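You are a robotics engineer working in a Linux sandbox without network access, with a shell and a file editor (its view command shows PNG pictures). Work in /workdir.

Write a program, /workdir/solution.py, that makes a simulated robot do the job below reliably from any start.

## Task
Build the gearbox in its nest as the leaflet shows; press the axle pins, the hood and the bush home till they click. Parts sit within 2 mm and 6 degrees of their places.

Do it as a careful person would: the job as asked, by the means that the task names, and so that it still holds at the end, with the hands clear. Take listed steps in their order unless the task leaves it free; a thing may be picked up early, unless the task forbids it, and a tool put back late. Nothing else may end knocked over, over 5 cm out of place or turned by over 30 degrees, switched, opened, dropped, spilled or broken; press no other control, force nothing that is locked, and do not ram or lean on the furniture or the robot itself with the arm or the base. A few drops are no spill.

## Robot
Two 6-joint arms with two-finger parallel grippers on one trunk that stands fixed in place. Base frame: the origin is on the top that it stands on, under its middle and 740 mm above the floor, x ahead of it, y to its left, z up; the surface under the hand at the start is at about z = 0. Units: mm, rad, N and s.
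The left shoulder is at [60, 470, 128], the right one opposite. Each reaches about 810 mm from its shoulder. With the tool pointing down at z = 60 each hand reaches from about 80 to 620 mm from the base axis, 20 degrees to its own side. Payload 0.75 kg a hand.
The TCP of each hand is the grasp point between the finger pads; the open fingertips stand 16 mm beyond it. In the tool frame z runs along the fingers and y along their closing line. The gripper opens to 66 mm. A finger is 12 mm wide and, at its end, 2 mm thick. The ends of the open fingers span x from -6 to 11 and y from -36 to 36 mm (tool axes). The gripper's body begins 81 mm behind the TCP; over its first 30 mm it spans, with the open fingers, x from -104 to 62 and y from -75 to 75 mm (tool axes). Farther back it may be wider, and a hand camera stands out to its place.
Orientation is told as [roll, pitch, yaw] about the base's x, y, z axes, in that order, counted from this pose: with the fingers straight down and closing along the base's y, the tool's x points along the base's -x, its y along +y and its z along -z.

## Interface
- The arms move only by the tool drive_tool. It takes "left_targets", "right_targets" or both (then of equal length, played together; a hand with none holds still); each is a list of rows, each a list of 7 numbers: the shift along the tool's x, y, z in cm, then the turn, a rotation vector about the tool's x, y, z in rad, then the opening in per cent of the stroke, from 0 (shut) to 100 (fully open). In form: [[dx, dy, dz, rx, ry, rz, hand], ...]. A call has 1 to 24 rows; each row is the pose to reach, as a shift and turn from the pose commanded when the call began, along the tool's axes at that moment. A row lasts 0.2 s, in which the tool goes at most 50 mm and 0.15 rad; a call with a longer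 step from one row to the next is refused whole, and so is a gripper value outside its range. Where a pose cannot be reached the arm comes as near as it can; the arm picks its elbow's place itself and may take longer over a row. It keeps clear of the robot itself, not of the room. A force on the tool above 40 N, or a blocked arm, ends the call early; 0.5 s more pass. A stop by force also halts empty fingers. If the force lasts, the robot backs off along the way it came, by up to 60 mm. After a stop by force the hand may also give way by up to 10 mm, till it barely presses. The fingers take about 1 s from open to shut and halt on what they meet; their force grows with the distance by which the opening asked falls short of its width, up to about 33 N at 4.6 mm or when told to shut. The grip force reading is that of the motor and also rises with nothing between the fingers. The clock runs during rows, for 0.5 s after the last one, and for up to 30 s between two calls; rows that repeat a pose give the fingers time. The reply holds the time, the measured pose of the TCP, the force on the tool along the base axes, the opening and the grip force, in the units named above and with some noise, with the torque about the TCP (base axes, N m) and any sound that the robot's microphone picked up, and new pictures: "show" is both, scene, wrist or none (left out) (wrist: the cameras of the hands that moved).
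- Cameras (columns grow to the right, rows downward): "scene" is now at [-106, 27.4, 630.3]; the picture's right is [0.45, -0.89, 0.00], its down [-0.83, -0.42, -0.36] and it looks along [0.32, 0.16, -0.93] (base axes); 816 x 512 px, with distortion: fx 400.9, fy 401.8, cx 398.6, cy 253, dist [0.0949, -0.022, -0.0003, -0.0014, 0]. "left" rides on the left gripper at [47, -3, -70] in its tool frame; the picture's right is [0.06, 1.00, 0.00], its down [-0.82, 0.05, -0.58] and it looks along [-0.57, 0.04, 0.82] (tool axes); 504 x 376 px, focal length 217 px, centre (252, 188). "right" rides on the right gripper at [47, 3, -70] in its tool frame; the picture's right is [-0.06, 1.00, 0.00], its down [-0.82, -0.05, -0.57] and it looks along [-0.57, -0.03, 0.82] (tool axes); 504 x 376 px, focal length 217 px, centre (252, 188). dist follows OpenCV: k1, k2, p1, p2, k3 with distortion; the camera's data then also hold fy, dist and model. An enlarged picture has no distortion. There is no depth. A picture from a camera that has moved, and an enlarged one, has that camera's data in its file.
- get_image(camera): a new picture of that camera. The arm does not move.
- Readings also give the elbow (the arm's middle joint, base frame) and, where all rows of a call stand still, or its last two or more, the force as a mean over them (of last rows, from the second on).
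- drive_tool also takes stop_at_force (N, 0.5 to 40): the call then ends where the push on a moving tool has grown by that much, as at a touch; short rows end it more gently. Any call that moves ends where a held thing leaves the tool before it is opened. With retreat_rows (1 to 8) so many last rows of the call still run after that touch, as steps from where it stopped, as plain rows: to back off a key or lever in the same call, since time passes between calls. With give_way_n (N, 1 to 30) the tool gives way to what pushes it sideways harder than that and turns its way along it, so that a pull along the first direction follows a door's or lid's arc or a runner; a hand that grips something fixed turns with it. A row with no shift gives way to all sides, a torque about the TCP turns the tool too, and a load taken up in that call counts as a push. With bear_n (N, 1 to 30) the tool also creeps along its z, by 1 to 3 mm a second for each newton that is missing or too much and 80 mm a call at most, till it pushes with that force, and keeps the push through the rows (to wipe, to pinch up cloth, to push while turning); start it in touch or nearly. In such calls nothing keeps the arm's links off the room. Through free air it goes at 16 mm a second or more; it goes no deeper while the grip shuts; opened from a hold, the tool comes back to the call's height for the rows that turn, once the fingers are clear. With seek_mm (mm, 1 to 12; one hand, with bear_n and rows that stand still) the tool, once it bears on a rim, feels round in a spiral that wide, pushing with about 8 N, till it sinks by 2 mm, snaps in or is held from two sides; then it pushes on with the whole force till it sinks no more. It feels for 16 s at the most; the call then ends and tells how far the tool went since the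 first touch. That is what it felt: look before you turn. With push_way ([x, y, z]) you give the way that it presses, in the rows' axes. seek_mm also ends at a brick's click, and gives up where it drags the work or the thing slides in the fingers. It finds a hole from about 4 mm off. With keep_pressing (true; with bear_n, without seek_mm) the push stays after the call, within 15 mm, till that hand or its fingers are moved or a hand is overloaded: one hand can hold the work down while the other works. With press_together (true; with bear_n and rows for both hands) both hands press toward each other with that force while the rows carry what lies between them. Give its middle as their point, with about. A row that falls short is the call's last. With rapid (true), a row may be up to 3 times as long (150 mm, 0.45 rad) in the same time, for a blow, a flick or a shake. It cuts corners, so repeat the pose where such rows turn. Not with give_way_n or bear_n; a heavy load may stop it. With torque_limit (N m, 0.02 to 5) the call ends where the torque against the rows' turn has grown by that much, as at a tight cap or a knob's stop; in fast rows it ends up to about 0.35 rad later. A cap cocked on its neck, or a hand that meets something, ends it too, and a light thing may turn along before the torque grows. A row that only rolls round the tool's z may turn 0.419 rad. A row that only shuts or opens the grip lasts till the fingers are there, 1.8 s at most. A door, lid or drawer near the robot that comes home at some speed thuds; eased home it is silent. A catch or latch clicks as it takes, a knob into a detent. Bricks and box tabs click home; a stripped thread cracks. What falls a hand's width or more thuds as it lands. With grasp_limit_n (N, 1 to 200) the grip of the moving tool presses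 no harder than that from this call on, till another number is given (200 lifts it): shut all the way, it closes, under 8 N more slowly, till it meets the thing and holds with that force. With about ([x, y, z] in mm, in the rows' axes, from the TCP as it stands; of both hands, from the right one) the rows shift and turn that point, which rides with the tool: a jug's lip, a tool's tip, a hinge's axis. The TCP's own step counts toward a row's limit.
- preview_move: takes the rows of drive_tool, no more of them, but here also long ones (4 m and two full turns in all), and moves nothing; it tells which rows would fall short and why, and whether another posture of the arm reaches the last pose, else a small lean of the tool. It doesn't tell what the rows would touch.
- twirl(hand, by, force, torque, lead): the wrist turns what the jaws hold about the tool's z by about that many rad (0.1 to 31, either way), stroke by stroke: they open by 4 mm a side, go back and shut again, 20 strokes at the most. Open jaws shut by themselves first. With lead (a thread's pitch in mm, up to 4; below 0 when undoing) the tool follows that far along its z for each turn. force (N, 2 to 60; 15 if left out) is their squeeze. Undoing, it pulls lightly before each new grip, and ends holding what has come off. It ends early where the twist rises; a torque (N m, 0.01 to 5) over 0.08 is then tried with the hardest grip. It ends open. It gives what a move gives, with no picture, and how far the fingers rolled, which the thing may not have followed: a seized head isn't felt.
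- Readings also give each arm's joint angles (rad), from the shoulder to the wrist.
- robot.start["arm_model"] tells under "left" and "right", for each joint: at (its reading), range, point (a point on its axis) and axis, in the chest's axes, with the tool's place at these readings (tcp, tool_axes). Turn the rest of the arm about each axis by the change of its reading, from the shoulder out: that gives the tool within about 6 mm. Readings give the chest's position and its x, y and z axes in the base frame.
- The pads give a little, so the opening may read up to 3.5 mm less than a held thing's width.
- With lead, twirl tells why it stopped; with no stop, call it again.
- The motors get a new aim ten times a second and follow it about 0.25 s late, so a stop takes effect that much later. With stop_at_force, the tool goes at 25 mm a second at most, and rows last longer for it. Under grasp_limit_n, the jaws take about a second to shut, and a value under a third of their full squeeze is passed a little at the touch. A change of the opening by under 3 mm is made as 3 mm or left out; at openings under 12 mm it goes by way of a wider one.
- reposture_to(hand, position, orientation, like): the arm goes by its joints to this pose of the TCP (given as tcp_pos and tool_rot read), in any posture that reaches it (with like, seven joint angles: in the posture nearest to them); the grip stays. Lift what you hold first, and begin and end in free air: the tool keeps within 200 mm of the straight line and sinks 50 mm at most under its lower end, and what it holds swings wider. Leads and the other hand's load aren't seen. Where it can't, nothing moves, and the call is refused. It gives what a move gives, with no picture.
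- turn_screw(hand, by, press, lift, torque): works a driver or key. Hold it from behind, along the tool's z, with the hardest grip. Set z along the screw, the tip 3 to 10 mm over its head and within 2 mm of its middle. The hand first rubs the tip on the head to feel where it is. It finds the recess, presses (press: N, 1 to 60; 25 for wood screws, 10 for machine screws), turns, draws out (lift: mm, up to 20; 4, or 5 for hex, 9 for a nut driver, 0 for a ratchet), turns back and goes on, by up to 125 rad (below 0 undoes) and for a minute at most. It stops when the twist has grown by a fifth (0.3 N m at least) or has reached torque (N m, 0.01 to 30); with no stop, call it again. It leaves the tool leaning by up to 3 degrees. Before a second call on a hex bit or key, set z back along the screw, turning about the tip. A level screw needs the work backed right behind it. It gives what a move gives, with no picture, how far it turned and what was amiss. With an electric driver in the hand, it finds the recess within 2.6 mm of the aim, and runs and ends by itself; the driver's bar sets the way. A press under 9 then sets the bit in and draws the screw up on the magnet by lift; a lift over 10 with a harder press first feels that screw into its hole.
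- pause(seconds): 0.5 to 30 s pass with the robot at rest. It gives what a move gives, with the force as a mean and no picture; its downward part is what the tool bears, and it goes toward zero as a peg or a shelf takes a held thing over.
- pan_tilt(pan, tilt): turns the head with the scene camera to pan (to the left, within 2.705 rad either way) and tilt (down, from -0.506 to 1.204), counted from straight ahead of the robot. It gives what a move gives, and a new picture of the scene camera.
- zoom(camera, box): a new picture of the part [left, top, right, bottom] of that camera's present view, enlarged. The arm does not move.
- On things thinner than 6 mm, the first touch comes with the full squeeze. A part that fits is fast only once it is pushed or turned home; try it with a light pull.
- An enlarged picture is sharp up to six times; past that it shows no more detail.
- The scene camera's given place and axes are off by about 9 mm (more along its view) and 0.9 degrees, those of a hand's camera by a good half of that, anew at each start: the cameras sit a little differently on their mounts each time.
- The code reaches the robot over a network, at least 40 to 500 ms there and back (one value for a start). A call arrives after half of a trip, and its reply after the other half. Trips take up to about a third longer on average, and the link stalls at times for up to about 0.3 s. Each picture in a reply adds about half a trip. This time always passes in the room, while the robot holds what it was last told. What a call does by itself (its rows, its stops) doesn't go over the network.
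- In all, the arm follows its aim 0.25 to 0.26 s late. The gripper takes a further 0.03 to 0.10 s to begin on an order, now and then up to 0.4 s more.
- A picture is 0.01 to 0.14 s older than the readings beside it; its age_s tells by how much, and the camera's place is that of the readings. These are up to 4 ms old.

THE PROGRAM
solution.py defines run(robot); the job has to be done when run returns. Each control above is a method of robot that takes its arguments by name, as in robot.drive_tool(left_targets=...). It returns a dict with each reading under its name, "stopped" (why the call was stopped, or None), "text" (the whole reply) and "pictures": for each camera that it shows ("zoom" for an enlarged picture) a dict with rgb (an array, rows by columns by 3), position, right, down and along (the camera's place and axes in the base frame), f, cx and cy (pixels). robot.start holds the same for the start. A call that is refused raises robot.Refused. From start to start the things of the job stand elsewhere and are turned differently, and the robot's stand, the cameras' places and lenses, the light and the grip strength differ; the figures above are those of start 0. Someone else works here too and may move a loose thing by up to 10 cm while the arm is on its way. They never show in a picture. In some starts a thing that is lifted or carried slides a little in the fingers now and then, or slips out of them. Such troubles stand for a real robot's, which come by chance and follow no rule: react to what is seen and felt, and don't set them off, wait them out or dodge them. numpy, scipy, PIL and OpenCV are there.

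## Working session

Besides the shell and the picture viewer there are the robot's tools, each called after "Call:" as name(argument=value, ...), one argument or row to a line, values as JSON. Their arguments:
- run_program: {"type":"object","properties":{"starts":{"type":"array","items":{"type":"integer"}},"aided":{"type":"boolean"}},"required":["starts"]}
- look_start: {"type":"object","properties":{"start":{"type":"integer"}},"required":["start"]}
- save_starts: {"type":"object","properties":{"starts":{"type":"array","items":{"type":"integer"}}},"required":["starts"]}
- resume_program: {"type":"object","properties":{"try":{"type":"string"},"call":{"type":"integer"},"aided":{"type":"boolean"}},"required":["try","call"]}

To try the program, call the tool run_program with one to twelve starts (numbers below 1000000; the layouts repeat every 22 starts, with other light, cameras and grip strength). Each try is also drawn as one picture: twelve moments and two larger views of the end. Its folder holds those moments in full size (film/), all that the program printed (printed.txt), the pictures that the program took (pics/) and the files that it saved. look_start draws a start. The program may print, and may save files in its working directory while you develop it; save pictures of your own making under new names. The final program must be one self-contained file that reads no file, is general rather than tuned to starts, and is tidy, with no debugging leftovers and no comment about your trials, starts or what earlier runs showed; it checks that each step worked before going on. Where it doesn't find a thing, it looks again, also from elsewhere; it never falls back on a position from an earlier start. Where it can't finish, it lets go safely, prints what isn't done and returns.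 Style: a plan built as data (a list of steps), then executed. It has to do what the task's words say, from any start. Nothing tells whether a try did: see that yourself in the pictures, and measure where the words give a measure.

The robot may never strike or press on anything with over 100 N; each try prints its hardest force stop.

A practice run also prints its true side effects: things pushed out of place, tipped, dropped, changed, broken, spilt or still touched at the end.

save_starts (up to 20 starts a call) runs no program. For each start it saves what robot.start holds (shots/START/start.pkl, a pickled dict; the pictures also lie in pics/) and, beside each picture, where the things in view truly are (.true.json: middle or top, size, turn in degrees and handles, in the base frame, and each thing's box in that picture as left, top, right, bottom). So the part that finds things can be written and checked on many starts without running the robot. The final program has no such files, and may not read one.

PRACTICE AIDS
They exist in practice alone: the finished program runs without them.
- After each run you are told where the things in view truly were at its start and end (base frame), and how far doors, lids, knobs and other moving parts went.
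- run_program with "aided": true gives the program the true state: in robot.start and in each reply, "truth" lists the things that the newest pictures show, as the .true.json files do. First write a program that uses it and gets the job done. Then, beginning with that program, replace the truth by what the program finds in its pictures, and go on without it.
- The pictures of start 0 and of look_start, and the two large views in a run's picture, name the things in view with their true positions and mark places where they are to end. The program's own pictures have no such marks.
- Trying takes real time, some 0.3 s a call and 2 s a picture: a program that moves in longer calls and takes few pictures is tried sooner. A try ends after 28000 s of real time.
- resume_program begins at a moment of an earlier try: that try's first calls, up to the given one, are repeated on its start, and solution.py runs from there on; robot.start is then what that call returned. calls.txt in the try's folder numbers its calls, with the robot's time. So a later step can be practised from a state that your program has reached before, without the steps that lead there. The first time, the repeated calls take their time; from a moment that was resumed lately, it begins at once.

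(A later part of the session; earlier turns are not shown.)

```bash
cd /workdir && cat src/g_room.py src/h_grasp.py src/c_search.py src/e_head.py; cat exp/devlog.py
```

```text
# ---------------------------------------------------------------- room to move

CRUISE = 58.0


def box_points(xs, ys, zs, counts):
    return np.stack(np.meshgrid(*(np.linspace(*ends, n) for ends, n in zip((xs, ys, zs), counts))), -1).reshape(-1, 3)


GRIPPER = np.vstack([
    box_points((-33, 28), (-75, 75), (-115, -97), (3, 7, 2)),
    box_points((30, 59), (-12, 12), (-112, -95), (2, 2, 2)),
    box_points((-106, -60), (-24, 24), (-160, -125), (2, 3, 2)),
    box_points((-25, 25), (-30, 30), (-215, -140), (2, 2, 3)),
])


def finger_points(opening, heights, across):
    return np.array([(x, side * (opening / 2 + min(1.6 + 0.46 * h, 24)), -h) for h in heights for side in (1, -1)
                     for x in np.linspace(-min(5 + 0.343 * h, 28), min(5 + 0.25 * h, 26), across)])


def placed(poses, points):
    """The points carried by each of the poses."""
    poses = np.asarray(poses)
    return points @ poses[:, :3, :3].transpose(0, 2, 1) + poses[:, None, :3, 3]


def from_column(points, centre, radius, height):
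    out, up = np.linalg.norm(points[..., :2] - centre, axis=-1) - radius, points[..., 2] - height
    return np.hypot(np.maximum(out, 0), np.maximum(up, 0)) + np.minimum(np.maximum(out, up), 0)


def facing(grip):
    """The way that a hand's camera looks over the top."""
    return math.atan2(-grip[0, 1], grip[1, 1])


def bearing(hand, place):
    return math.atan2(place[1] - hand.base[1], place[0] - hand.base[0])


def twist(hand, grip):
    """How far the hand is turned from facing away from its shoulder."""
    return wrap(facing(grip) - bearing(hand, grip[:3, 3]))


def between(hand, start, goal, place, share):
    """A grip at a place, with so much of the turn from start to goal done the way that the wrist allows."""
    leans = [downward((0, 0, 0), facing(t))[:3, :3].T @ t[:3, :3] for t in (start, goal)]
    yaw = bearing(hand, place) + twist(hand, start) * (1 - share) + twist(hand, goal) * share
    return downward(place, yaw) @ pose(rot=leans[0] @ turn(share * turn_of(leans[0].T @ leans[1])))


class Room:
    """The large things that a hand must keep clear of."""

    def __init__(self):
        self.leaflet = None

    def distance(self, points):
        x, y, z = np.moveaxis(points, -1, 0)
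        gaps = [from_column(points, 0, 51, 52), from_column(points, 0, 33, 102), x + 330]
        gaps.append(np.hypot(x + MAST_LEAN * np.maximum(z - 100, 0), y) * 0.95 - 20)
        for base in ((60, 470), (60, -470)):
            gaps += [from_column(points, base, 112, 88), from_column(points, base, 45, 260)]
        if self.leaflet is not None:
            x, y, z = np.moveaxis(carry(inv(self.leaflet), points), -1, 0)
            gaps.append(np.max([x * math.sin(LEAFLET_SLOPE) + z * math.cos(LEAFLET_SLOPE), np.abs(y) - 210, z - 265], 0) - 6)
        return np.min(gaps, 0)

    def clearance(self, grips, opening, load=np.zeros((0, 3))):
        """For each pose of the grip, the least distance of the hand and its load from the room."""
        body = placed(grips, GRIPPER)
        rest = placed(grips, np.vstack([finger_points(opening, range(0, 81, 16), 3), load]))
        return np.min([self.distance(body).min(1), body[..., 2].min(1) - 32, self.distance(rest).min(1)], 0)

    def route(self, hand, start, goal, opening, load):
        """Poses from start to goal, by the shortest way round the room's things."""
        ends = self.clearance([start, goal], opening, load)
        a, b = start[:3, 3], goal[:3, 3]
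        corners = [np.r_[x, y * hand.sign, (a[2] + b[2]) / 2] for x in range(-60, 300, 50) for y in range(-40, 320, 50)]
        ways = [((a + b) / 2, 0.5)] + [(corner, share) for corner in corners for share in (0.5, 0.0, 1.0)]
        ways.sort(key=lambda way: round(norm(way[0] - a) + norm(way[0] - b) + 40 * abs(way[1] - 0.5)))
        swing = abs(twist(hand, goal) - twist(hand, start))
        best, least = None, np.inf
        for via, share in ways:
            path = []
            for p, q, s, t in ((a, via, 0.0, share), (via, b, share, 1.0)):
                count = int(max(norm(q - p) / 30, swing * (t - s) / 0.15)) + 1
                path += [between(hand, start, goal, p + (q - p) * k / count, s + (t - s) * k / count) for k in range(1, count + 1)]
            wanted = np.minimum(20, np.min([end - 1 + 0.08 * np.linalg.norm(np.array(path)[:, :3, 3] - p, axis=1) for end, p in zip(ends, (a, b))], 0))
            clear = self.clearance(path, opening, load)
            short = (wanted - clear).max()
            if short <= 0:
                return path
            if short < least and clear.min() > min(3, ends.min() - 1):
                best, least = path, short
        if best is None:
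            raise Setback("the %s hand has no clear way there" % hand.side)
        return best


# ---------------------------------------------------------------- choosing how to take a part


class Grasp:
    """pick is the grip's pose in the part's frame as it lies, and hold the one that the shut jaws will give."""

    def __init__(self, hand, hold, pick, seat, cost):
        self.hand, self.hold, self.pick, self.seat, self.cost = hand, hold, pick, seat, cost


def cruising(grip, load=np.zeros((0, 3))):
    """The grip raised till it and its load pass over everything on the top."""
    return raised(grip, max(0.0, CRUISE - min([grip[2, 3], *carry(grip, load)[:, 2]])))


class Planner:
    def __init__(self, robot, hands, room):
        self.robot, self.hands, self.room = robot, hands, room

    def strain(self, hand, grips, opening, clutter, care=1.5):
        """How awkward each pose of the grip is; infinite where there is no room for it."""
        grips = np.array(grips)
        clear = np.min([self.room.clearance(grips + pose(height * UP) - np.eye(4), opening) for height in (0, 25, 55)], 0)
        tips = placed(grips, np.vstack([finger_points(o, (2.5, 4.5, 7, 10, 14, 18, 23), 6) for o in (opening, opening - 4)]))
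        near = np.minimum(clutter.query(tips, distance_upper_bound=4)[0], tips[..., 2] - 1).min(1)
        reach = np.linalg.norm(placed(grips, np.array([[0, 0, -200.0]]))[:, 0, :2] - hand.base, axis=1)
        twists = np.abs([twist(hand, grip) for grip in grips])
        cost = np.square(np.maximum(20 - clear, 0) / 5) + care * np.square(np.maximum(3.5 - near, 0))
        cost += np.square(np.arccos(-np.maximum(grips[:, 2, 2], -1)) / 0.4) + 0.3 * twists ** 2 + (twists / 2.6) ** 8
        cost += np.square(np.maximum(reach - 500, 0) / 25)
        return np.where((clear > 2) & (reach < 600) & (twists < 2.95), cost, np.inf)

    def reaches(self, hand, grip, opening):
        """Whether the arm gets to a pose and a little way round it."""
        try:
            way = self.room.route(hand, cruising(hand.grip), cruising(grip), opening, np.zeros((0, 3)))
            way += [raised(cruising(grip), 20)] + [nudged(grip, np.r_[x, y, 0, 0, 0, 0.02 * x]) for x, y in ((0, 0), (3, 0), (0, 3), (-3, 0), (0, -3))]
            path = hand.angles_along(way, 0.06)
            path = path[:-7:len(path) // 17 + 1] + path[-7:]
            return "fall short" not in self.robot.preview_move(**hand.rows_for(path, opening))["text"]
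        except (Setback, self.robot.Refused):
            return False

    def choose(self, part, clutter, seat=None, hands=None):
        """The easiest grasp of a part among the clutter; with a seat, one that also serves to put it there."""
        options, turns = [], part.turns()
        rolls = [pose(rot=turn((roll, 0, 0))) for roll in ((0,) if part.round or part.long else (0, -0.17, 0.17, -0.3, 0.3))]
        for hand in hands or self.hands:
            for hold, cost in part.holds():
                picks = [(t @ hold, t @ hold @ roll) for t in turns for roll in rolls]
                taking = self.strain(hand, [part.pose @ pick for _, pick in picks], part.opening, clutter)
                taking += np.tile([(norm(turn_of(roll[:3, :3])) / 0.13) ** 2 for roll in rolls], len(turns))
                putting = np.zeros(1)
                if seat is not None and np.isfinite(taking).any():
                    putting = self.strain(hand, [seat @ t @ hold for t in turns], part.width + 5, clutter, 1.5 if part.round else 0.2)
                for i in np.argsort(taking)[:3]:
                    for j in np.argsort(putting)[:3]:
                        goal = None if seat is None else seat @ turns[j] @ hold
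                        options.append(Grasp(hand, *picks[i], goal, cost + taking[i] + putting[j]))
        verdicts = {}
        for grasp in sorted(options, key=lambda option: option.cost)[:30]:
            ends = [(part.pose @ grasp.pick, part.opening)] + [(grasp.seat, part.width + 5)] * (seat is not None)
            for grip, opening in ends if np.isfinite(grasp.cost) else []:
                key = (grasp.hand.side, grip.round(2).tobytes())
                if key not in verdicts:
                    verdicts[key] = self.reaches(grasp.hand, grip, opening)
                if not verdicts[key]:
                    break
            else:
                return grasp if np.isfinite(grasp.cost) else None
        return None


# ---------------------------------------------------------------- finding shapes by their colours

TABLE = np.array([80.0, 143.0, 110.0])
SHEEN = {BRASS: 1.0, STEEL: 0.55}


def balance(view):
    """The gains that undo a camera's brightness and colour cast, from the green top in its picture."""
    pixels = view.rgb[::4, ::4].reshape(-1, 3).astype(float)
    green = (pixels[:, 1] > 1.3 * pixels[:, 0]) & (pixels[:, 1] > 1.1 * pixels[:, 2]) & (pixels[:, 1] > 60)
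    return TABLE / np.median(pixels[green], 0) if green.mean() > 0.03 else None


def agreement(view, colour, shade, hue):
    """How well each pixel agrees with a colour, from 0 to 1; shade and hue are the tolerances."""
    ratio = np.log((view.rgb * view.gain + 15) / (np.array(colour) + 15)).astype(np.float32)
    bright = ratio.mean(2)
    return np.exp(-0.5 * (np.square(bright / shade) + np.square((ratio - bright[..., None]) / hue).sum(2)))


def likeness(view, colour, blur):
    """The blurred agreement with a colour, where the picture does not show the bare top."""
    key = tuple(colour)
    if "bare" not in view.memo:
        view.memo["bare"] = agreement(view, TABLE, 0.3, 0.12)
    if key not in view.memo:
        view.memo[key] = agreement(view, colour, SHEEN.get(key, 0.4), 0.2) * (1 - view.memo["bare"])
    if (key, blur) not in view.memo:
        view.memo[key, blur] = cv2.GaussianBlur(view.memo[key], (0, 0), blur)
    return view.memo[key, blur]


def swatches(shape):
    """The shape from above as (colour, points, weight), the main colour first; and points just beside it."""
    if shape.swatches is None:
        step = shape.radius / 40
        places = lattice(np.eye(3)[:2], ((shape.high - shape.low) / 2 + 8)[:2], (step, step)) + shape.middle
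        eye = shape.middle + 3000 * UP
        share, face = shape.hits(eye, places)
        points = (eye + (places - eye) * np.minimum(share, 1)[:, None])[face >= 0]
        colours, kind, area = np.unique(shape.colours[face[face >= 0]], axis=0, return_inverse=True, return_counts=True)
        weights = np.sqrt(area) * (area > 0.03 * area.sum())
        weights /= weights.sum()
        mixed = np.random.RandomState(0).permutation
        groups = [(colours[k], mixed(points[kind.ravel() == k])[:int(10 + 60 * weights[k])], weights[k]) for k in np.argsort(-area)]
        apart = cKDTree(places[face >= 0]).query(places)[0]
        shape.swatches = [group for group in groups if group[2]], mixed(places[(apart > 4) & (apart < 7)])[:40]
    return shape.swatches


def colour_match(shape, where, view, shifts=np.zeros((1, 3)), slack=0.5):
    """How well the picture has the shape's colours, for a pose moved by each of the shifts."""

    def found(colour, points):
        return view.lookup(likeness(view, colour, slack), carry(where, points)[None] + shifts[:, None], 0.2).mean(1)

    groups, beside = swatches(shape)
    score = np.prod([(found(colour, points) + 0.03) ** weight for colour, points, weight in groups], 0)
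    return score * (1 - 0.9 * found(groups[0][0], beside))


def search(shape, symmetry, view, places, step, keep=5):
    """Poses among the places, at any yaw, where the picture has the shape's colours; the best first."""
    pixels, depth = view.project(places + shape.middle[2] * UP)
    shown = view.inside(pixels) & (depth > 20)
    if not shown.any():
        return []
    scale = view.f / np.median(depth[shown])
    places, box = places[shown], (int(shape.radius * scale * 1.6) + 1,) * 2
    for colour, _, weight in swatches(shape)[0]:
        places = places[view.lookup(cv2.blur(likeness(view, colour, 0.5), box), places + shape.middle[2] * UP) > 0.05 * weight ** 2]
    places = places[view.clear(places + shape.high[2] * UP)] if len(places) else places
    if len(places) == 0:
        return []
    turns = int(math.pi * shape.radius / step / symmetry) + 1 if symmetry in (1, 2) else 1
    yaws = np.arange(turns) * 2 * math.pi / max(symmetry, 1) / turns
    slack = round(max(0.5, 0.4 * step * scale), 1)
    scores = np.array([colour_match(shape, flat_pose(0, 0, 0, yaw), view, places, slack) for yaw in yaws])
    found, score = [], scores.max(0)
    while len(found) < keep and score.max() > 0.05:
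        k = int(np.argmax(score))
        found.append(Fit(flat_pose(*places[k], yaws[np.argmax(scores[:, k])]), float(score[k])))
        score[np.linalg.norm(places - places[k], axis=1) < 0.8 * shape.radius] = -1
    return found


def phases(symmetry, count):
    """Turns that try out the places of a gear's teeth."""
    return np.arange(count) * 2 * math.pi / count / symmetry if symmetry > 2 else np.zeros(1)


def judged(shape, fit, view):
    """The fit with a score for both edges and colours."""
    out = Fit(fit.pose, fit.score * math.sqrt(colour_match(shape, fit.pose, view)[0]), fit.count)
    out.edges = fit.score  #dev
    return out


def identify(shape, symmetry, view, places, keep=6):
    """The likeliest pose of the shape among the places, which lie no farther apart than its search step."""
    fits, step = [], search_step(shape)
    for rough in search(shape, symmetry, view, places, step, keep):
        near = view.around(carry(rough.pose, shape.middle), 2 * shape.radius + 8 * step)
        scale = view.f / norm(rough.pose[:3, 3] - view.frame[:3, 3])
        if symmetry in (1, 2):
            yaws = [flip * math.pi + k * step / shape.radius for k in range(-2, 3) for flip in range(3 - symmetry)]
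        else:
            yaws = phases(symmetry, 3)
        starts = [rough.pose @ flat_pose(0, 0, 0, yaw) for yaw in yaws]
        shifts = lattice(np.eye(3)[:2], (2 * step, 2 * step), (step / 3, step / 3))
        for start in sweep(shape, starts, shifts, near, max(2, 0.4 * step * scale)) + starts * (symmetry > 2):
            fits.append(judged(shape, refine(shape, start, [near], spread(9, 9, 6, 0.1, 0.1, 0.2), 0.8 * step, most=250), near))
    view.memo.clear()
    return best_of(fits)


def search_step(shape):
    return max(2.0, shape.radius / 12)


def spot(shape, starts, view, reach, prior, keep=4):
    """Fits of the shape to a near view, from the best of the starts, each moved about by up to reach mm."""
    scale = view.f / norm(starts[0][:3, 3] - view.frame[:3, 3])
    slack = min(5.0, max(2.0, reach * scale / 8))
    shifts = lattice(np.eye(3)[:2], (reach, reach), (0.6 * slack / scale,) * 2)
    return [refine(shape, start, [view], prior, max(2, 2 * slack / scale)) for start in sweep(shape, starts, shifts, view, slack, keep)]


def levelled(t):
    return flat_pose(*t[:3, 3], yaw_of(t))


def spot_loose(shape, symmetry, guess, view, reach):
    """Fits of a loose thing near a rough pose, whether it lies level or leans on something; the best first."""
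    yaws = np.arange(-2, 3) * 2.0 / shape.radius if symmetry in (1, 2) else phases(symmetry, 3)
    middle, lean, prior = carry(guess, shape.middle), min(0.33, 9 / shape.radius), spread(20, 20, 6, 0.1, 0.1, 0.2)
    level = [flat_pose(*middle[:2], z + shape.middle[2], yaw_of(guess)) for z in (1, 7, 13)]
    leaning = [pose(middle, guess[:3, :3])] + [nudged(level[1], np.r_[0, 0, 0, x, y, 0]) for x, y in circle(lean, sides=6)]
    fits, shifts = [], lattice(np.eye(3)[:2], (reach, reach), (0.7, 0.7))
    for group in (level, leaning):
        fits += spot(shape, [t @ pose(-shape.middle) @ flat_pose(0, 0, 0, yaw) for t in group for yaw in yaws], view, reach, prior)
    for start in (t @ pose(-shape.middle) for t in level + leaning if symmetry not in (1, 2)):
        shift = shifts[np.argmax(colour_match(shape, start, view, shifts, 1.5))]
        fits.append(refine_round(shape, symmetry, nudged(start, np.r_[shift, 0, 0, 0]), [view], prior, 1.5))
    return sorted((judged(shape, fit, view) for fit in fits), key=lambda fit: -fit.score)


def refine_round(shape, symmetry, start, views, prior, reach=1.5, others=()):
    """As refine, but also tries out the places of a gear's teeth."""
    return best_of(refine(shape, start @ flat_pose(0, 0, 0, yaw), views, prior, reach, others) for yaw in phases(symmetry, 4))


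# ---------------------------------------------------------------- the head

AREA = np.array([(-280.0, -450.0), (430.0, 450.0)])
HEAD_TILT, DETAIL = 1.204, 1.6


def lens(view):
    """The matrix from directions in the base frame to a view's pixels."""
    return np.array([[view.f, 0, view.cx - 0.5], [0, view.f, view.cy - 0.5], [0, 0, 1]]) @ view.frame[:3, :3].T


def table_places(step, z):
    places = lattice(np.eye(3)[:2], (AREA[1] - AREA[0]) / 2 - 25, (step, step))
    return places + [*AREA.mean(0), z]


class Head:
    def __init__(self, robot):
        self.robot = robot
        self.slants = {}
        self.covers = [(MAST, np.eye(4))]

    def overview(self, pan):
        """A picture of the top as if taken straight down, put together from enlarged pictures."""
        whole = View(self.robot.pan_tilt(pan=pan, tilt=HEAD_TILT)["pictures"]["scene"])
        eye, gain = whole.frame[:3, 3], balance(whole)
        rows, columns = (int(n) for n in (AREA[1] - AREA[0]) * DETAIL)
        cy, cx = (AREA[1] - eye[:2]) * DETAIL
        canvas = np.tile((TABLE / gain).astype(np.uint8), (rows, columns, 1))
        top = View(dict(rgb=canvas, f=eye[2] * DETAIL, cx=cx, cy=cy, position=eye, right=(0, -1, 0), down=(-1, 0, 0), along=(0, 0, -1)))
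        size, pixels = np.array([whole.width, whole.height]), whole.project(table_places(30, 0))[0]
        for corner in lattice(np.eye(2), (1, 1), (1, 1)) * 0.32 + 0.32:
            low, high = corner * size, (corner + 0.36) * size
            if ((pixels > low) & (pixels < high)).all(1).sum() > 3:
                tile = View(self.robot.zoom(camera="scene", box=[int(v) for v in np.r_[low, high]])["pictures"]["zoom"])
                warp = lens(top) @ np.linalg.inv(lens(tile))
                cv2.warpPerspective(tile.rgb, warp, (columns, rows), top.rgb, borderMode=cv2.BORDER_TRANSPARENT)
        top.pan, top.camera, top.gain, top.covers = pan, whole.frame, gain, self.covers
        if self.slants:
            top.frame = top.camera @ self.slants[min(self.slants, key=lambda p: abs(p - pan))] @ inv(top.camera) @ top.read
        note_view(top)  #dev
        return top

    def align(self, view, seen, true):
        """Learns how the camera sits on its mount from a level thing whose true pose is known."""
        fix = levelled(true) @ inv(levelled(seen))
        self.slants[view.pan] = inv(view.camera) @ fix @ view.camera
        view.frame = fix @ view.read


def find_leaflet(views):
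    """Where the leaflet stands: the place with the most paper inside its outline and the most bare top outside it."""
    foot = [(0, y, 3, 1, 0, 0) for y in np.linspace(-200, 200, 24)]
    sides = [(-z / math.tan(LEAFLET_SLOPE), s * 210, z, 0, s, 0) for z in np.linspace(10, 150, 12) for s in (1, -1)]
    rim = np.array(foot + sides)
    shifts = lattice(np.eye(3)[:2], (90, 330), (4, 5)) + [-110, 0, 0]
    maps = [(view, likeness(view, PAPER, 2), agreement(view, TABLE, 0.8, 0.15)) for view in views]
    fits = []
    for yaw in np.radians(np.arange(-12, 13, 1.5)):
        inner, outer = (carry(flat_pose(0, 0, 0, yaw), rim[:, :3] + d * rim[:, 3:])[None] + shifts[:, None] for d in (-4, 5))
        score = sum((view.lookup(paper, inner) * view.lookup(bare, outer)).mean(1) for view, paper, bare in maps)
        fits.append(Fit(flat_pose(*shifts[np.argmax(score)], yaw), score.max()))
    return best_of(fits)


import pickle, time, json, traceback
LOG=[];PICS=[];FITS=[]
def strip(r):
    return {k:v for k,v in r.items() if k not in('pictures','truth','arm_model')}
_out=open('out.txt','w')
def say(*a):
    print(*[np.round(x,2) if isinstance(x,(np.ndarray,float)) else x for x in a],file=_out,flush=True)
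note=say
np.set_printoptions(suppress=True,linewidth=200)
DEG=np.array([1,1,1,57.3,57.3,57.3])
_view_init=View.__init__
def _vi(s,picture):
    _view_init(s,picture); s.n=len(PICS)
    PICS.append(dict(file=f'p{s.n:03d}.jpg',meta={a:b for a,b in picture.items() if a!='rgb'},log=len(LOG)))
View.__init__=_vi
def note_view(v):
    cv2.imwrite(PICS[v.n]['file'],v.rgb[:,:,::-1],[cv2.IMWRITE_JPEG_QUALITY,97,cv2.IMWRITE_JPEG_SAMPLING_FACTOR,cv2.IMWRITE_JPEG_SAMPLING_FACTOR_444])
    PICS[v.n].update(frame=v.frame,gain=v.gain,grip=getattr(v,'grip',None),q=getattr(v,'q',None),pan=getattr(v,'pan',None))
_look=Hand.look
def _lk(s,*a):
    v=_look(s,*a); note_view(v); PICS[v.n].update(opening=s.opening,side=s.side); return v
Hand.look=_lk
class Spy:
    def __init__(s,robot): s.robot=robot; s.start=robot.start; s.Refused=robot.Refused; s.n=0
    def __getattr__(s,name):
        f=getattr(s.robot,name)
        def call(**k):
            r=f(**k); s.n+=1; LOG.append(dict(call=name,args=k,r=strip(r)))
            if r.get('stopped') or r.get('heard') or 'out of reach' in r['text']: say('   !',s.n,name,str(r.get('stopped'))[:110],r.get('heard'),[l[:150] for l in r['text'].split('\n') if 'out of reach' in l])
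            return r
        return call
def mark(tag,views,items):
    FITS.append(dict(tag=tag,views=[(v.n,v.frame.copy()) for v in views],items=[(n,T.copy()) for n,T in items]))
def save():
    pickle.dump(LOG,open('log.pkl','wb')); pickle.dump(PICS,open('pics.pkl','wb')); pickle.dump(FITS,open('fits.pkl','wb'))
_run=run
def run(robot):
    spy=Spy(robot)
    try: _run(spy)
    except BaseException: say(traceback.format_exc()); raise
    finally: say('== end call',spy.n,'cpu',time.process_time()); save()
```

```bash
cd /workdir && cat src/a_geom.py src/b_fit.py
```

```text
import copy
import math
import re

import cv2
import numpy as np
from scipy.optimize import least_squares
from scipy.spatial import cKDTree
from scipy.spatial.transform import Rotation

# ---------------------------------------------------------------- rigid poses

UP = np.array([0.0, 0.0, 1.0])
TOOL_DOWN = np.diag([-1.0, 1.0, -1.0])


def turn(vector):
    return cv2.Rodrigues(np.asarray(vector, float).reshape(3, 1))[0]


def turn_of(matrix):
    return Rotation.from_matrix(matrix).as_rotvec()


def pose(place=(0, 0, 0), rot=None):
    out = np.eye(4)
    out[:3, 3] = place
    if rot is not None:
        out[:3, :3] = rot
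    return out


def flat_pose(x, y, z, yaw=0.0):
    return pose((x, y, z), turn((0, 0, yaw)))


def raised(t, height):
    return pose(t[:3, 3] + height * UP, t[:3, :3])


def inv(t):
    return pose(-t[:3, :3].T @ t[:3, 3], t[:3, :3].T)


def carry(t, points):
    return np.asarray(points, float) @ t[:3, :3].T + t[:3, 3]


def nudged(t, step):
    """The pose shifted by step[:3] and turned about its own origin by step[3:], both in the outer axes."""
    return pose(t[:3, 3] + step[:3], turn(step[3:]) @ t[:3, :3])


def gap(a, b):
    """The step that nudges b onto a."""
    return np.r_[a[:3, 3] - b[:3, 3], turn_of(a[:3, :3] @ b[:3, :3].T)]


def yaw_of(t):
    return math.atan2(t[1, 0], t[0, 0])


def tilt_of(t):
    return math.acos(min(1.0, max(-1.0, t[2, 2])))


def wrap(angle):
    return (angle + math.pi) % (2 * math.pi) - math.pi


def norm(v):
    return float(np.linalg.norm(v))


def unit(v):
    return v / np.maximum(np.linalg.norm(v, axis=-1, keepdims=True), 1e-12)


def spread(*sigmas):
    """Information matrix of independent errors."""
    return np.diag(1.0 / np.square(np.array(sigmas, float)))


# ---------------------------------------------------------------- shapes


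def circle(r, x=0.0, y=0.0, sides=24, phase=0.0):
    a = phase + np.arange(sides) * 2 * math.pi / sides
    return np.c_[x + r * np.cos(a), y + r * np.sin(a)]


def oblong(length, width, r=0.0, x=0.0, y=0.0, steps=4):
    corners = [(1, 1), (-1, 1), (-1, -1), (1, -1)]
    if r == 0:
        return np.array([(x + i * length / 2, y + j * width / 2) for i, j in corners])
    out = []
    for k, (i, j) in enumerate(corners):
        for a in (k + np.linspace(0, 1, steps + 1)) * math.pi / 2:
            out.append((x + i * (length / 2 - r) + r * math.cos(a), y + j * (width / 2 - r) + r * math.sin(a)))
    return np.array(out)


class Shape:
    """Four-sided faces that hide things, and the edges between them that a picture can show."""

    def __init__(self):
        self.quads, self.colours, self.rows = [], [], []
        self.swatches = self._cloud = None

    def loft(self, levels, colour, place=None, ends=(True, True), mute=(), soft=(), edges=True, crease=0.6):
        """A skin over outlines [(outline, z), ...] that run up the outside, over the top and down any inside.

        Levels in mute give no edge, and those in soft only where they form the silhouette.
        """
        rings = [np.c_[o, np.full(len(o), z)] if z is not None else np.asarray(o, float) for o, z in levels]
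        first = int(ends[0])
        if ends[0]:
            rings.insert(0, np.tile(rings[0].mean(0), (len(rings[0]), 1)))
        if ends[1]:
            rings.append(np.tile(rings[-1].mean(0), (len(rings[0]), 1)))
        rings = np.array(rings if place is None else [carry(place, r) for r in rings])
        ahead = np.roll(rings, -1, 1)
        quads = np.stack([rings[:-1], ahead[:-1], ahead[1:], rings[1:]], 2)
        normals = unit(np.cross(quads[:, :, 2] - quads[:, :, 0], quads[:, :, 3] - quads[:, :, 1]))
        self.quads.append(quads.reshape(-1, 4, 3))
        self.colours += [colour] * (quads.shape[0] * quads.shape[1])
        if not edges:
            return self
        for k in range(first, first + len(levels)):
            if k - first not in mute:
                below, above = normals[max(k - 1, 0)], normals[min(k, len(normals) - 1)]
                self._edges(rings[k], ahead[k], below, above, np.full(len(below), k - first not in soft))
        for k in range(first, first + len(levels) - 1):
            before = np.roll(normals[k], 1, 0)
            self._edges(rings[k], rings[k + 1], before, normals[k], (before * normals[k]).sum(1) < crease)
        return self

    def lathe(self, profile, colour, x=0.0, y=0.0, sides=24, **more):
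        return self.loft([(circle(r, x, y, sides), z) for r, z in profile], colour, **more)

    def block(self, xs, ys, zs, colour, **more):
        outline = oblong(xs[1] - xs[0], ys[1] - ys[0], 0, sum(xs) / 2, sum(ys) / 2)
        return self.loft([(outline, zs[0]), (outline, zs[1])], colour, **more)

    def decal(self, outline, z, colour):
        return self.loft([(outline, z + 0.02)], colour, ends=(False, True))

    def add(self, other, place):
        self.quads.append(carry(place, other.quads))
        self.colours += list(other.colours)
        rot = place[:3, :3].T
        self._edges(carry(place, other.a), carry(place, other.b), other.n1 @ rot, other.n2 @ rot, other.sharp)
        return self

    def _edges(self, a, b, n1, n2, sharp):
        self.rows.append(np.c_[a, b, n1, n2, sharp])

    def done(self):
        self.quads = np.concatenate(self.quads)
        self.colours = np.array(self.colours, float)
        rows = np.concatenate(self.rows) if self.rows else np.zeros((0, 13))
        self.a, self.b, self.n1, self.n2, self.sharp = rows[:, :3], rows[:, 3:6], rows[:, 6:9], rows[:, 9:12], rows[:, 12] > 0
        self.normals = unit(np.cross(self.quads[:, 2] - self.quads[:, 0], self.quads[:, 3] - self.quads[:, 1]))
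        corners = self.quads.reshape(-1, 3)
        self.low, self.high = corners.min(0), corners.max(0)
        self.middle = (self.low + self.high) / 2
        self.radius = float(np.linalg.norm(corners - self.middle, axis=1).max())
        return self

    def cloud(self):
        """Points about 2 mm apart on all faces but the undersides."""
        if self._cloud is None:
            patches = []
            for a, b, c, d in self.quads[self.normals[:, 2] > -0.5]:
                u = np.linspace(0, 1, int(max(norm(b - a), norm(c - d)) / 2) + 2)[:, None, None]
                v = np.linspace(0, 1, int(max(norm(d - a), norm(c - b)) / 2) + 2)[None, :, None]
                patches.append(((a + u * (b - a)) * (1 - v) + (d + u * (c - d)) * v).reshape(-1, 3))
            points = np.concatenate(patches)
            self._cloud = points[np.unique(np.round(points), axis=0, return_index=True)[1]]
        return self._cloud

    def hits(self, eye, points):
        """For rays from eye to points: the share of the way at which the first face is met, and that face."""
        height = ((self.quads[:, 0] - eye) * self.normals).sum(1)
        front = np.flatnonzero(height < -1e-6)
        share, face = np.full(len(points), np.inf), np.full(len(points), -1)
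        rays = points - eye
        to_middle = self.middle - eye
        along = unit(rays) @ to_middle
        near = np.flatnonzero(to_middle @ to_middle - along ** 2 < self.radius ** 2)
        if len(front) == 0 or len(near) == 0:
            return share, face
        q = self.quads[front] - eye
        walls = np.cross(np.roll(q, -1, 1), q).astype(np.float32)
        rays32 = rays[near].astype(np.float32)
        inside = rays32 @ walls[:, 0].T >= 0
        for k in (1, 2, 3):
            inside &= rays32 @ walls[:, k].T >= 0
        i, j = np.nonzero(inside)
        t = height[front[j]] / np.minimum((rays[near[i]] * self.normals[front[j]]).sum(1), -1e-9)
        order = np.argsort(-t)
        share[near[i[order]]] = t[order]
        face[near[i[order]]] = front[j[order]]
        return share, face

    def hides(self, eye, points, slack=0.25):
        share = self.hits(eye, points)[0]
        return share < 1 - slack / np.linalg.norm(points - eye, axis=1)


# ---------------------------------------------------------------- pictures


class View:
    """A pinhole picture; frame is the camera's pose (x right, y down, z along)."""

    def __init__(self, picture):
        self.rgb = np.ascontiguousarray(picture["rgb"])
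        self.f, self.cx, self.cy = float(picture["f"]), float(picture["cx"]), float(picture["cy"])
        self.height, self.width = self.rgb.shape[:2]
        axes = np.array([picture["right"], picture["down"], picture["along"]], float).T
        self.read = pose(picture["position"], Rotation.from_matrix(axes).as_matrix())
        self.frame = self.read
        self.gain = np.ones(3)
        self.covers = []
        self.memo = {}

    def around(self, point, span):
        """The part of the picture that shows span mm round a point."""
        pixel, depth = self.project(point)
        half = span / 2 * self.f / depth
        size = np.array([self.width, self.height])
        low = np.clip(pixel - half, 0, size - 16).astype(int)
        high = np.clip(pixel + half, low + 16, size).astype(int)
        part = copy.copy(self)
        part.rgb, part.memo = np.ascontiguousarray(self.rgb[low[1]:high[1], low[0]:high[0]]), {}
        (part.cx, part.cy), (part.width, part.height) = (self.cx, self.cy) - low, high - low
        return part

    def project(self, points):
        """Pixels (array indices) and depths of points."""
        c = carry(inv(self.frame), points)
        z = np.maximum(c[..., 2], 1e-3)
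        return np.stack([self.cx - 0.5 + self.f * c[..., 0] / z, self.cy - 0.5 + self.f * c[..., 1] / z], -1), c[..., 2]

    def rays(self, pixels):
        pixels = np.asarray(pixels, float)
        x, y = (pixels[..., 0] + 0.5 - self.cx) / self.f, (pixels[..., 1] + 0.5 - self.cy) / self.f
        return np.stack([x, y, np.ones_like(x)], -1) @ self.frame[:3, :3].T

    def on_level(self, pixels, z):
        rays = self.rays(pixels)
        return self.frame[:3, 3] + rays * ((z - self.frame[2, 3]) / rays[..., 2:])

    def inside(self, pixels, margin=2):
        u, v = pixels[..., 0], pixels[..., 1]
        return (u > margin) & (v > margin) & (u < self.width - 1 - margin) & (v < self.height - 1 - margin)

    def sample(self, pixels, blur=0):
        if blur not in self.memo:
            image = self.rgb.astype(np.float32)
            self.memo[blur] = cv2.GaussianBlur(image, (0, 0), blur) if blur else image
        grid = np.asarray(pixels, np.float32).reshape(len(pixels), -1, 2)
        out = cv2.remap(self.memo[blur], grid, None, cv2.INTER_LINEAR, borderMode=cv2.BORDER_REPLICATE)
        return out.reshape(pixels.shape[:-1] + (3,))

    def lookup(self, image, points, beyond=0.0):
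        """The values that a map of this picture's size has where the points show."""
        pixels = self.project(points)[0] + 0.5
        u, v = np.clip(pixels[..., 0], 0, self.width - 1).astype(int), np.clip(pixels[..., 1], 0, self.height - 1).astype(int)
        return np.where(self.inside(pixels, 0), image[v, u], beyond)

    def clear(self, points, others=()):
        """Which points lie in the picture with nothing known in front of them."""
        pixels, depth = self.project(points)
        ok = (depth > 5) & self.inside(pixels)
        for shape, where in list(self.covers) + list(others):
            if ok.any():
                back = inv(where)
                ok[ok] = ~shape.hides(carry(back, self.frame[:3, 3]), carry(back, points[ok]))
        return ok


# ---------------------------------------------------------------- fitting shapes to pictures


def edge_points(shape, where, view, pitch=5.0, others=(), most=500):
    """Points along the shape's edges that the view should show: (edge, share along it)."""
    eye = carry(inv(where), view.frame[:3, 3])
    sight = unit(eye - (shape.a + shape.b) / 2)
    f1, f2 = (sight * shape.n1).sum(1) > 0.02, (sight * shape.n2).sum(1) > 0.02
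    edges = np.flatnonzero((f1 ^ f2) | (shape.sharp & f1 & f2))
    (pa, da), (pb, db) = view.project(carry(where, shape.a[edges])), view.project(carry(where, shape.b[edges]))
    size = np.array([view.width, view.height])
    shown = (np.minimum(da, db) > 5) & (np.maximum(pa, pb) > 0).all(1) & (np.minimum(pa, pb) < size).all(1)
    edges, lengths = edges[shown], np.minimum(np.linalg.norm(pa - pb, axis=1)[shown], 3000.0)
    if len(edges) == 0:
        return edges, np.zeros(0)
    ends = np.cumsum(lengths)
    marks = np.arange(pitch / 2, ends[-1], pitch)
    k = np.searchsorted(ends, marks)
    edge, share = edges[k], 1 - (ends[k] - marks) / lengths[k]
    points = shape.a[edge] + share[:, None] * (shape.b[edge] - shape.a[edge])
    keep = np.flatnonzero(view.inside(view.project(carry(where, points))[0]))
    keep = keep[np.linspace(0, len(keep) - 1, min(len(keep), 2 * most)).astype(int)]
    keep = keep[view.clear(carry(where, points[keep]), [(shape, where)] + list(others))]
    keep = keep[np.linspace(0, len(keep) - 1, min(len(keep), most)).astype(int)]
    return edge[keep], share[keep]


class Probe:
    """Brightness and colour steps found across the expected edges of a shape in one view."""

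    def __init__(self, shape, where, view, reach, others=(), pitch=4.0, most=500):
        self.view = view
        self.edge, self.share = edge_points(shape, where, view, pitch, others, most)
        self.count = len(self.edge)
        if self.count == 0:
            return
        run = shape.b[self.edge] - shape.a[self.edge]
        self.points = shape.a[self.edge] + self.share[:, None] * run
        self.pixels = view.project(carry(where, self.points))[0]
        along = unit(view.project(carry(where, self.points + 0.05 * unit(run)))[0] - self.pixels)
        self.across = np.c_[-along[:, 1], along[:, 0]]
        step = max(1.0, reach / 16)
        offsets = np.arange(-int(reach / step) - 4, int(reach / step) + 5) * step
        side = np.arange(-2, 3) * (1.5 if view.f > 600 else 1.0) * step
        grid = (self.pixels[:, None, None] + offsets[None, :, None, None] * self.across[:, None, None]
                + side[None, None, :, None] * along[:, None, None])
        profile = view.sample(grid, 0 if step < 1.5 else round(step * 0.6, 1)).mean(2)
        slope = (profile[:, 3:-1] - profile[:, 1:-3]) * 0.3 + (profile[:, 4:] - profile[:, :-4]) * 0.1
        slope = np.sqrt(np.square(slope).mean(2))
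        level = cv2.blur(profile.mean(2), (5, 1))[:, 2:-2]
        left, mid, right = slope[:, :-2], slope[:, 1:-1], slope[:, 2:]
        floor = 0.5 + 0.012 * level[:, 1:-1] + 1.5 * np.percentile(slope, 25)
        weight = np.where((mid > left) & (mid >= right), 1 / (1 + (floor / np.maximum(mid, 1e-6)) ** 3), 0)
        offset = offsets[3:-3] + step * 0.5 * (left - right) / np.minimum(left - 2 * mid + right, -1e-6)
        best = np.argsort(-weight, 1)[:, :8]
        self.weight, self.offset = np.take_along_axis(weight, best, 1), np.take_along_axis(offset, best, 1)
        self.offset[self.weight == 0] = 1e3

    def match(self, where, sigma):
        """Weights, misses in pixels and their derivatives by a nudge of the pose."""
        view = self.view
        points = carry(where, self.points)
        pixels, depth = view.project(points)
        miss = self.offset - ((pixels - self.pixels) * self.across).sum(1)[:, None]
        like = self.weight * np.exp(-0.5 * np.square(miss / sigma))
        total = like.sum(1)
        mean = (like * miss).sum(1) / np.maximum(total, 1e-9)
        centred = (pixels + 0.5 - [view.cx, view.cy]) / view.f
        by_point = np.c_[self.across, -(self.across * centred).sum(1)] * (view.f / np.maximum(depth, 5))[:, None]
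        by_point = by_point @ view.frame[:3, :3].T
        return total / (total + 0.15), mean, np.c_[by_point, np.cross(points - where[:3, 3], by_point)], like.max(1)


class Fit:
    def __init__(self, where, score=0.0, count=0, info=None):
        self.pose, self.score, self.count = where, score, count
        self.info = np.zeros((6, 6)) if info is None else info


def best_of(fits):
    return max(fits, key=lambda fit: fit.score, default=Fit(np.eye(4)))


def refine(shape, start, views, prior, reach=3.0, others=(), anchor=None, most=500):
    """The pose near start that best lays the shape's edges on the views; reach is how far off they may be, in mm."""
    where, anchor = start, start if anchor is None else anchor
    scales = [v.f / max(norm(carry(start, shape.middle) - v.frame[:3, 3]), 40.0) for v in views]
    finest = [1.0 if v.f > 600 else 0.7 for v in views]
    width, fit = reach / 2, Fit(start)
    while True:
        last = all(width * s <= 1.3 * f for s, f in zip(scales, finest))
        probes = [Probe(shape, where, v, max(3 * width * s, 4), others, most=most) for v, s in zip(views, scales)]
        if sum(p.count for p in probes) < 8:
            return Fit(where)
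        for shrink in (1.0, 1.0, 0.8, 0.8, 0.6, 0.6, 0.5):
            info, push, score = np.zeros((6, 6)), np.zeros(6), 0.0
            for probe, scale, fine in zip(probes, scales, finest):
                if probe.count:
                    sigma = max(width * scale * shrink, fine)
                    weight, miss, jac, best = probe.match(where, sigma)
                    weight = weight / sigma ** 2 / max(2.0, probe.count / 60)
                    info += jac.T @ (jac * weight[:, None])
                    push += jac.T @ (weight * miss)
                    score += best.sum()
            where = nudged(where, np.linalg.solve(info + prior, push + prior @ gap(anchor, where)))
        count = sum(p.count for p in probes)
        fit = Fit(where, score / count, count, info)
        if last:
            return fit
        width *= 0.42


def edge_maps(view, slack):
    """For eight directions, how near each pixel is to an edge of that direction; with the maps' scale."""
    key = ("edges", round(slack))
    if key not in view.memo:
        scale = min(1.0, 3.0 / max(key[1], 1))
        image = cv2.resize(view.rgb.astype(np.float32), None, fx=max(scale, 0.5), fy=max(scale, 0.5), interpolation=cv2.INTER_AREA)
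        image = cv2.GaussianBlur(image, (0, 0), 0.9)
        gx, gy = cv2.Sobel(image, cv2.CV_32F, 1, 0, scale=0.125), cv2.Sobel(image, cv2.CV_32F, 0, 1, scale=0.125)
        xx, yy, xy = (gx * gx).mean(2), (gy * gy).mean(2), (gx * gy).mean(2)
        size, angle = np.sqrt(xx + yy), 0.5 * np.arctan2(2 * xy, xx - yy)
        floor = 0.6 + 0.025 * image.mean(2) + 2 * np.percentile(size, 25)
        strength = size ** 2 / (size ** 2 + floor ** 2)
        wide = max(1, round(key[1] * max(scale, 0.5)))
        kernel = cv2.getStructuringElement(cv2.MORPH_ELLIPSE, (2 * wide - 1, 2 * wide - 1))
        maps = [cv2.dilate(strength * np.cos(angle - k * math.pi / 8) ** 16, kernel) for k in range(8)]
        maps = np.array([cv2.GaussianBlur(m, (0, 0), 0.6 * wide) for m in maps])
        maps -= 0.5 * maps.mean(0)
        view.memo[key] = (np.pad(maps, ((0, 0), (1, 1), (1, 1))), max(scale, 0.5))
    return view.memo[key]


def sweep(shape, starts, shifts, view, slack, keep=3):
    """The best few of all the poses in starts, each moved by each of the shifts; slack in pixels."""
    maps, scale = edge_maps(view, slack)
    found = []
    for start in starts:
        edge, share = edge_points(shape, start, view, most=160)
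        if len(edge) < 8:
            continue
        run = (shape.b[edge] - shape.a[edge]) @ start[:3, :3].T
        points = carry(start, shape.a[edge]) + share[:, None] * run
        along = view.project(points + 0.05 * unit(run))[0] - view.project(points)[0]
        way = np.round(np.arctan2(along[:, 0], -along[:, 1]) * 8 / math.pi).astype(int) % 8
        pixels = (view.project(points[None] + shifts[:, None])[0] + 0.5) * scale + 1
        u = np.clip(pixels[..., 0], 0, maps.shape[2] - 1).astype(int)
        v = np.clip(pixels[..., 1], 0, maps.shape[1] - 1).astype(int)
        score = maps[way, v, u].mean(1)
        for _ in range(keep):
            k = int(np.argmax(score))
            found.append((float(score[k]), nudged(start, np.r_[shifts[k], 0, 0, 0])))
            score[np.abs(pixels[:, ::20] - pixels[k, ::20]).max((1, 2)) < 2.5 * slack * scale] = -1
    found.sort(key=lambda item: -item[0])
    return [where for _, where in found[:keep]]


def lattice(axes, reaches, steps):
    """Shifts along the given axes, out to each reach in the given steps."""
    ticks = [np.arange(-round(r / s), round(r / s) + 1) * s for r, s in zip(reaches, steps)]
    return np.stack(np.meshgrid(*ticks), -1).reshape(-1, len(ticks)) @ np.asarray(axes, float)


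def sight_axes(view, point):
    """Two axes across the line of sight to a point, and one along it."""
    along = unit(point - view.frame[:3, 3])
    right = unit(np.cross(view.frame[:3, 1], along))
    return np.array([right, np.cross(along, right), along])
```

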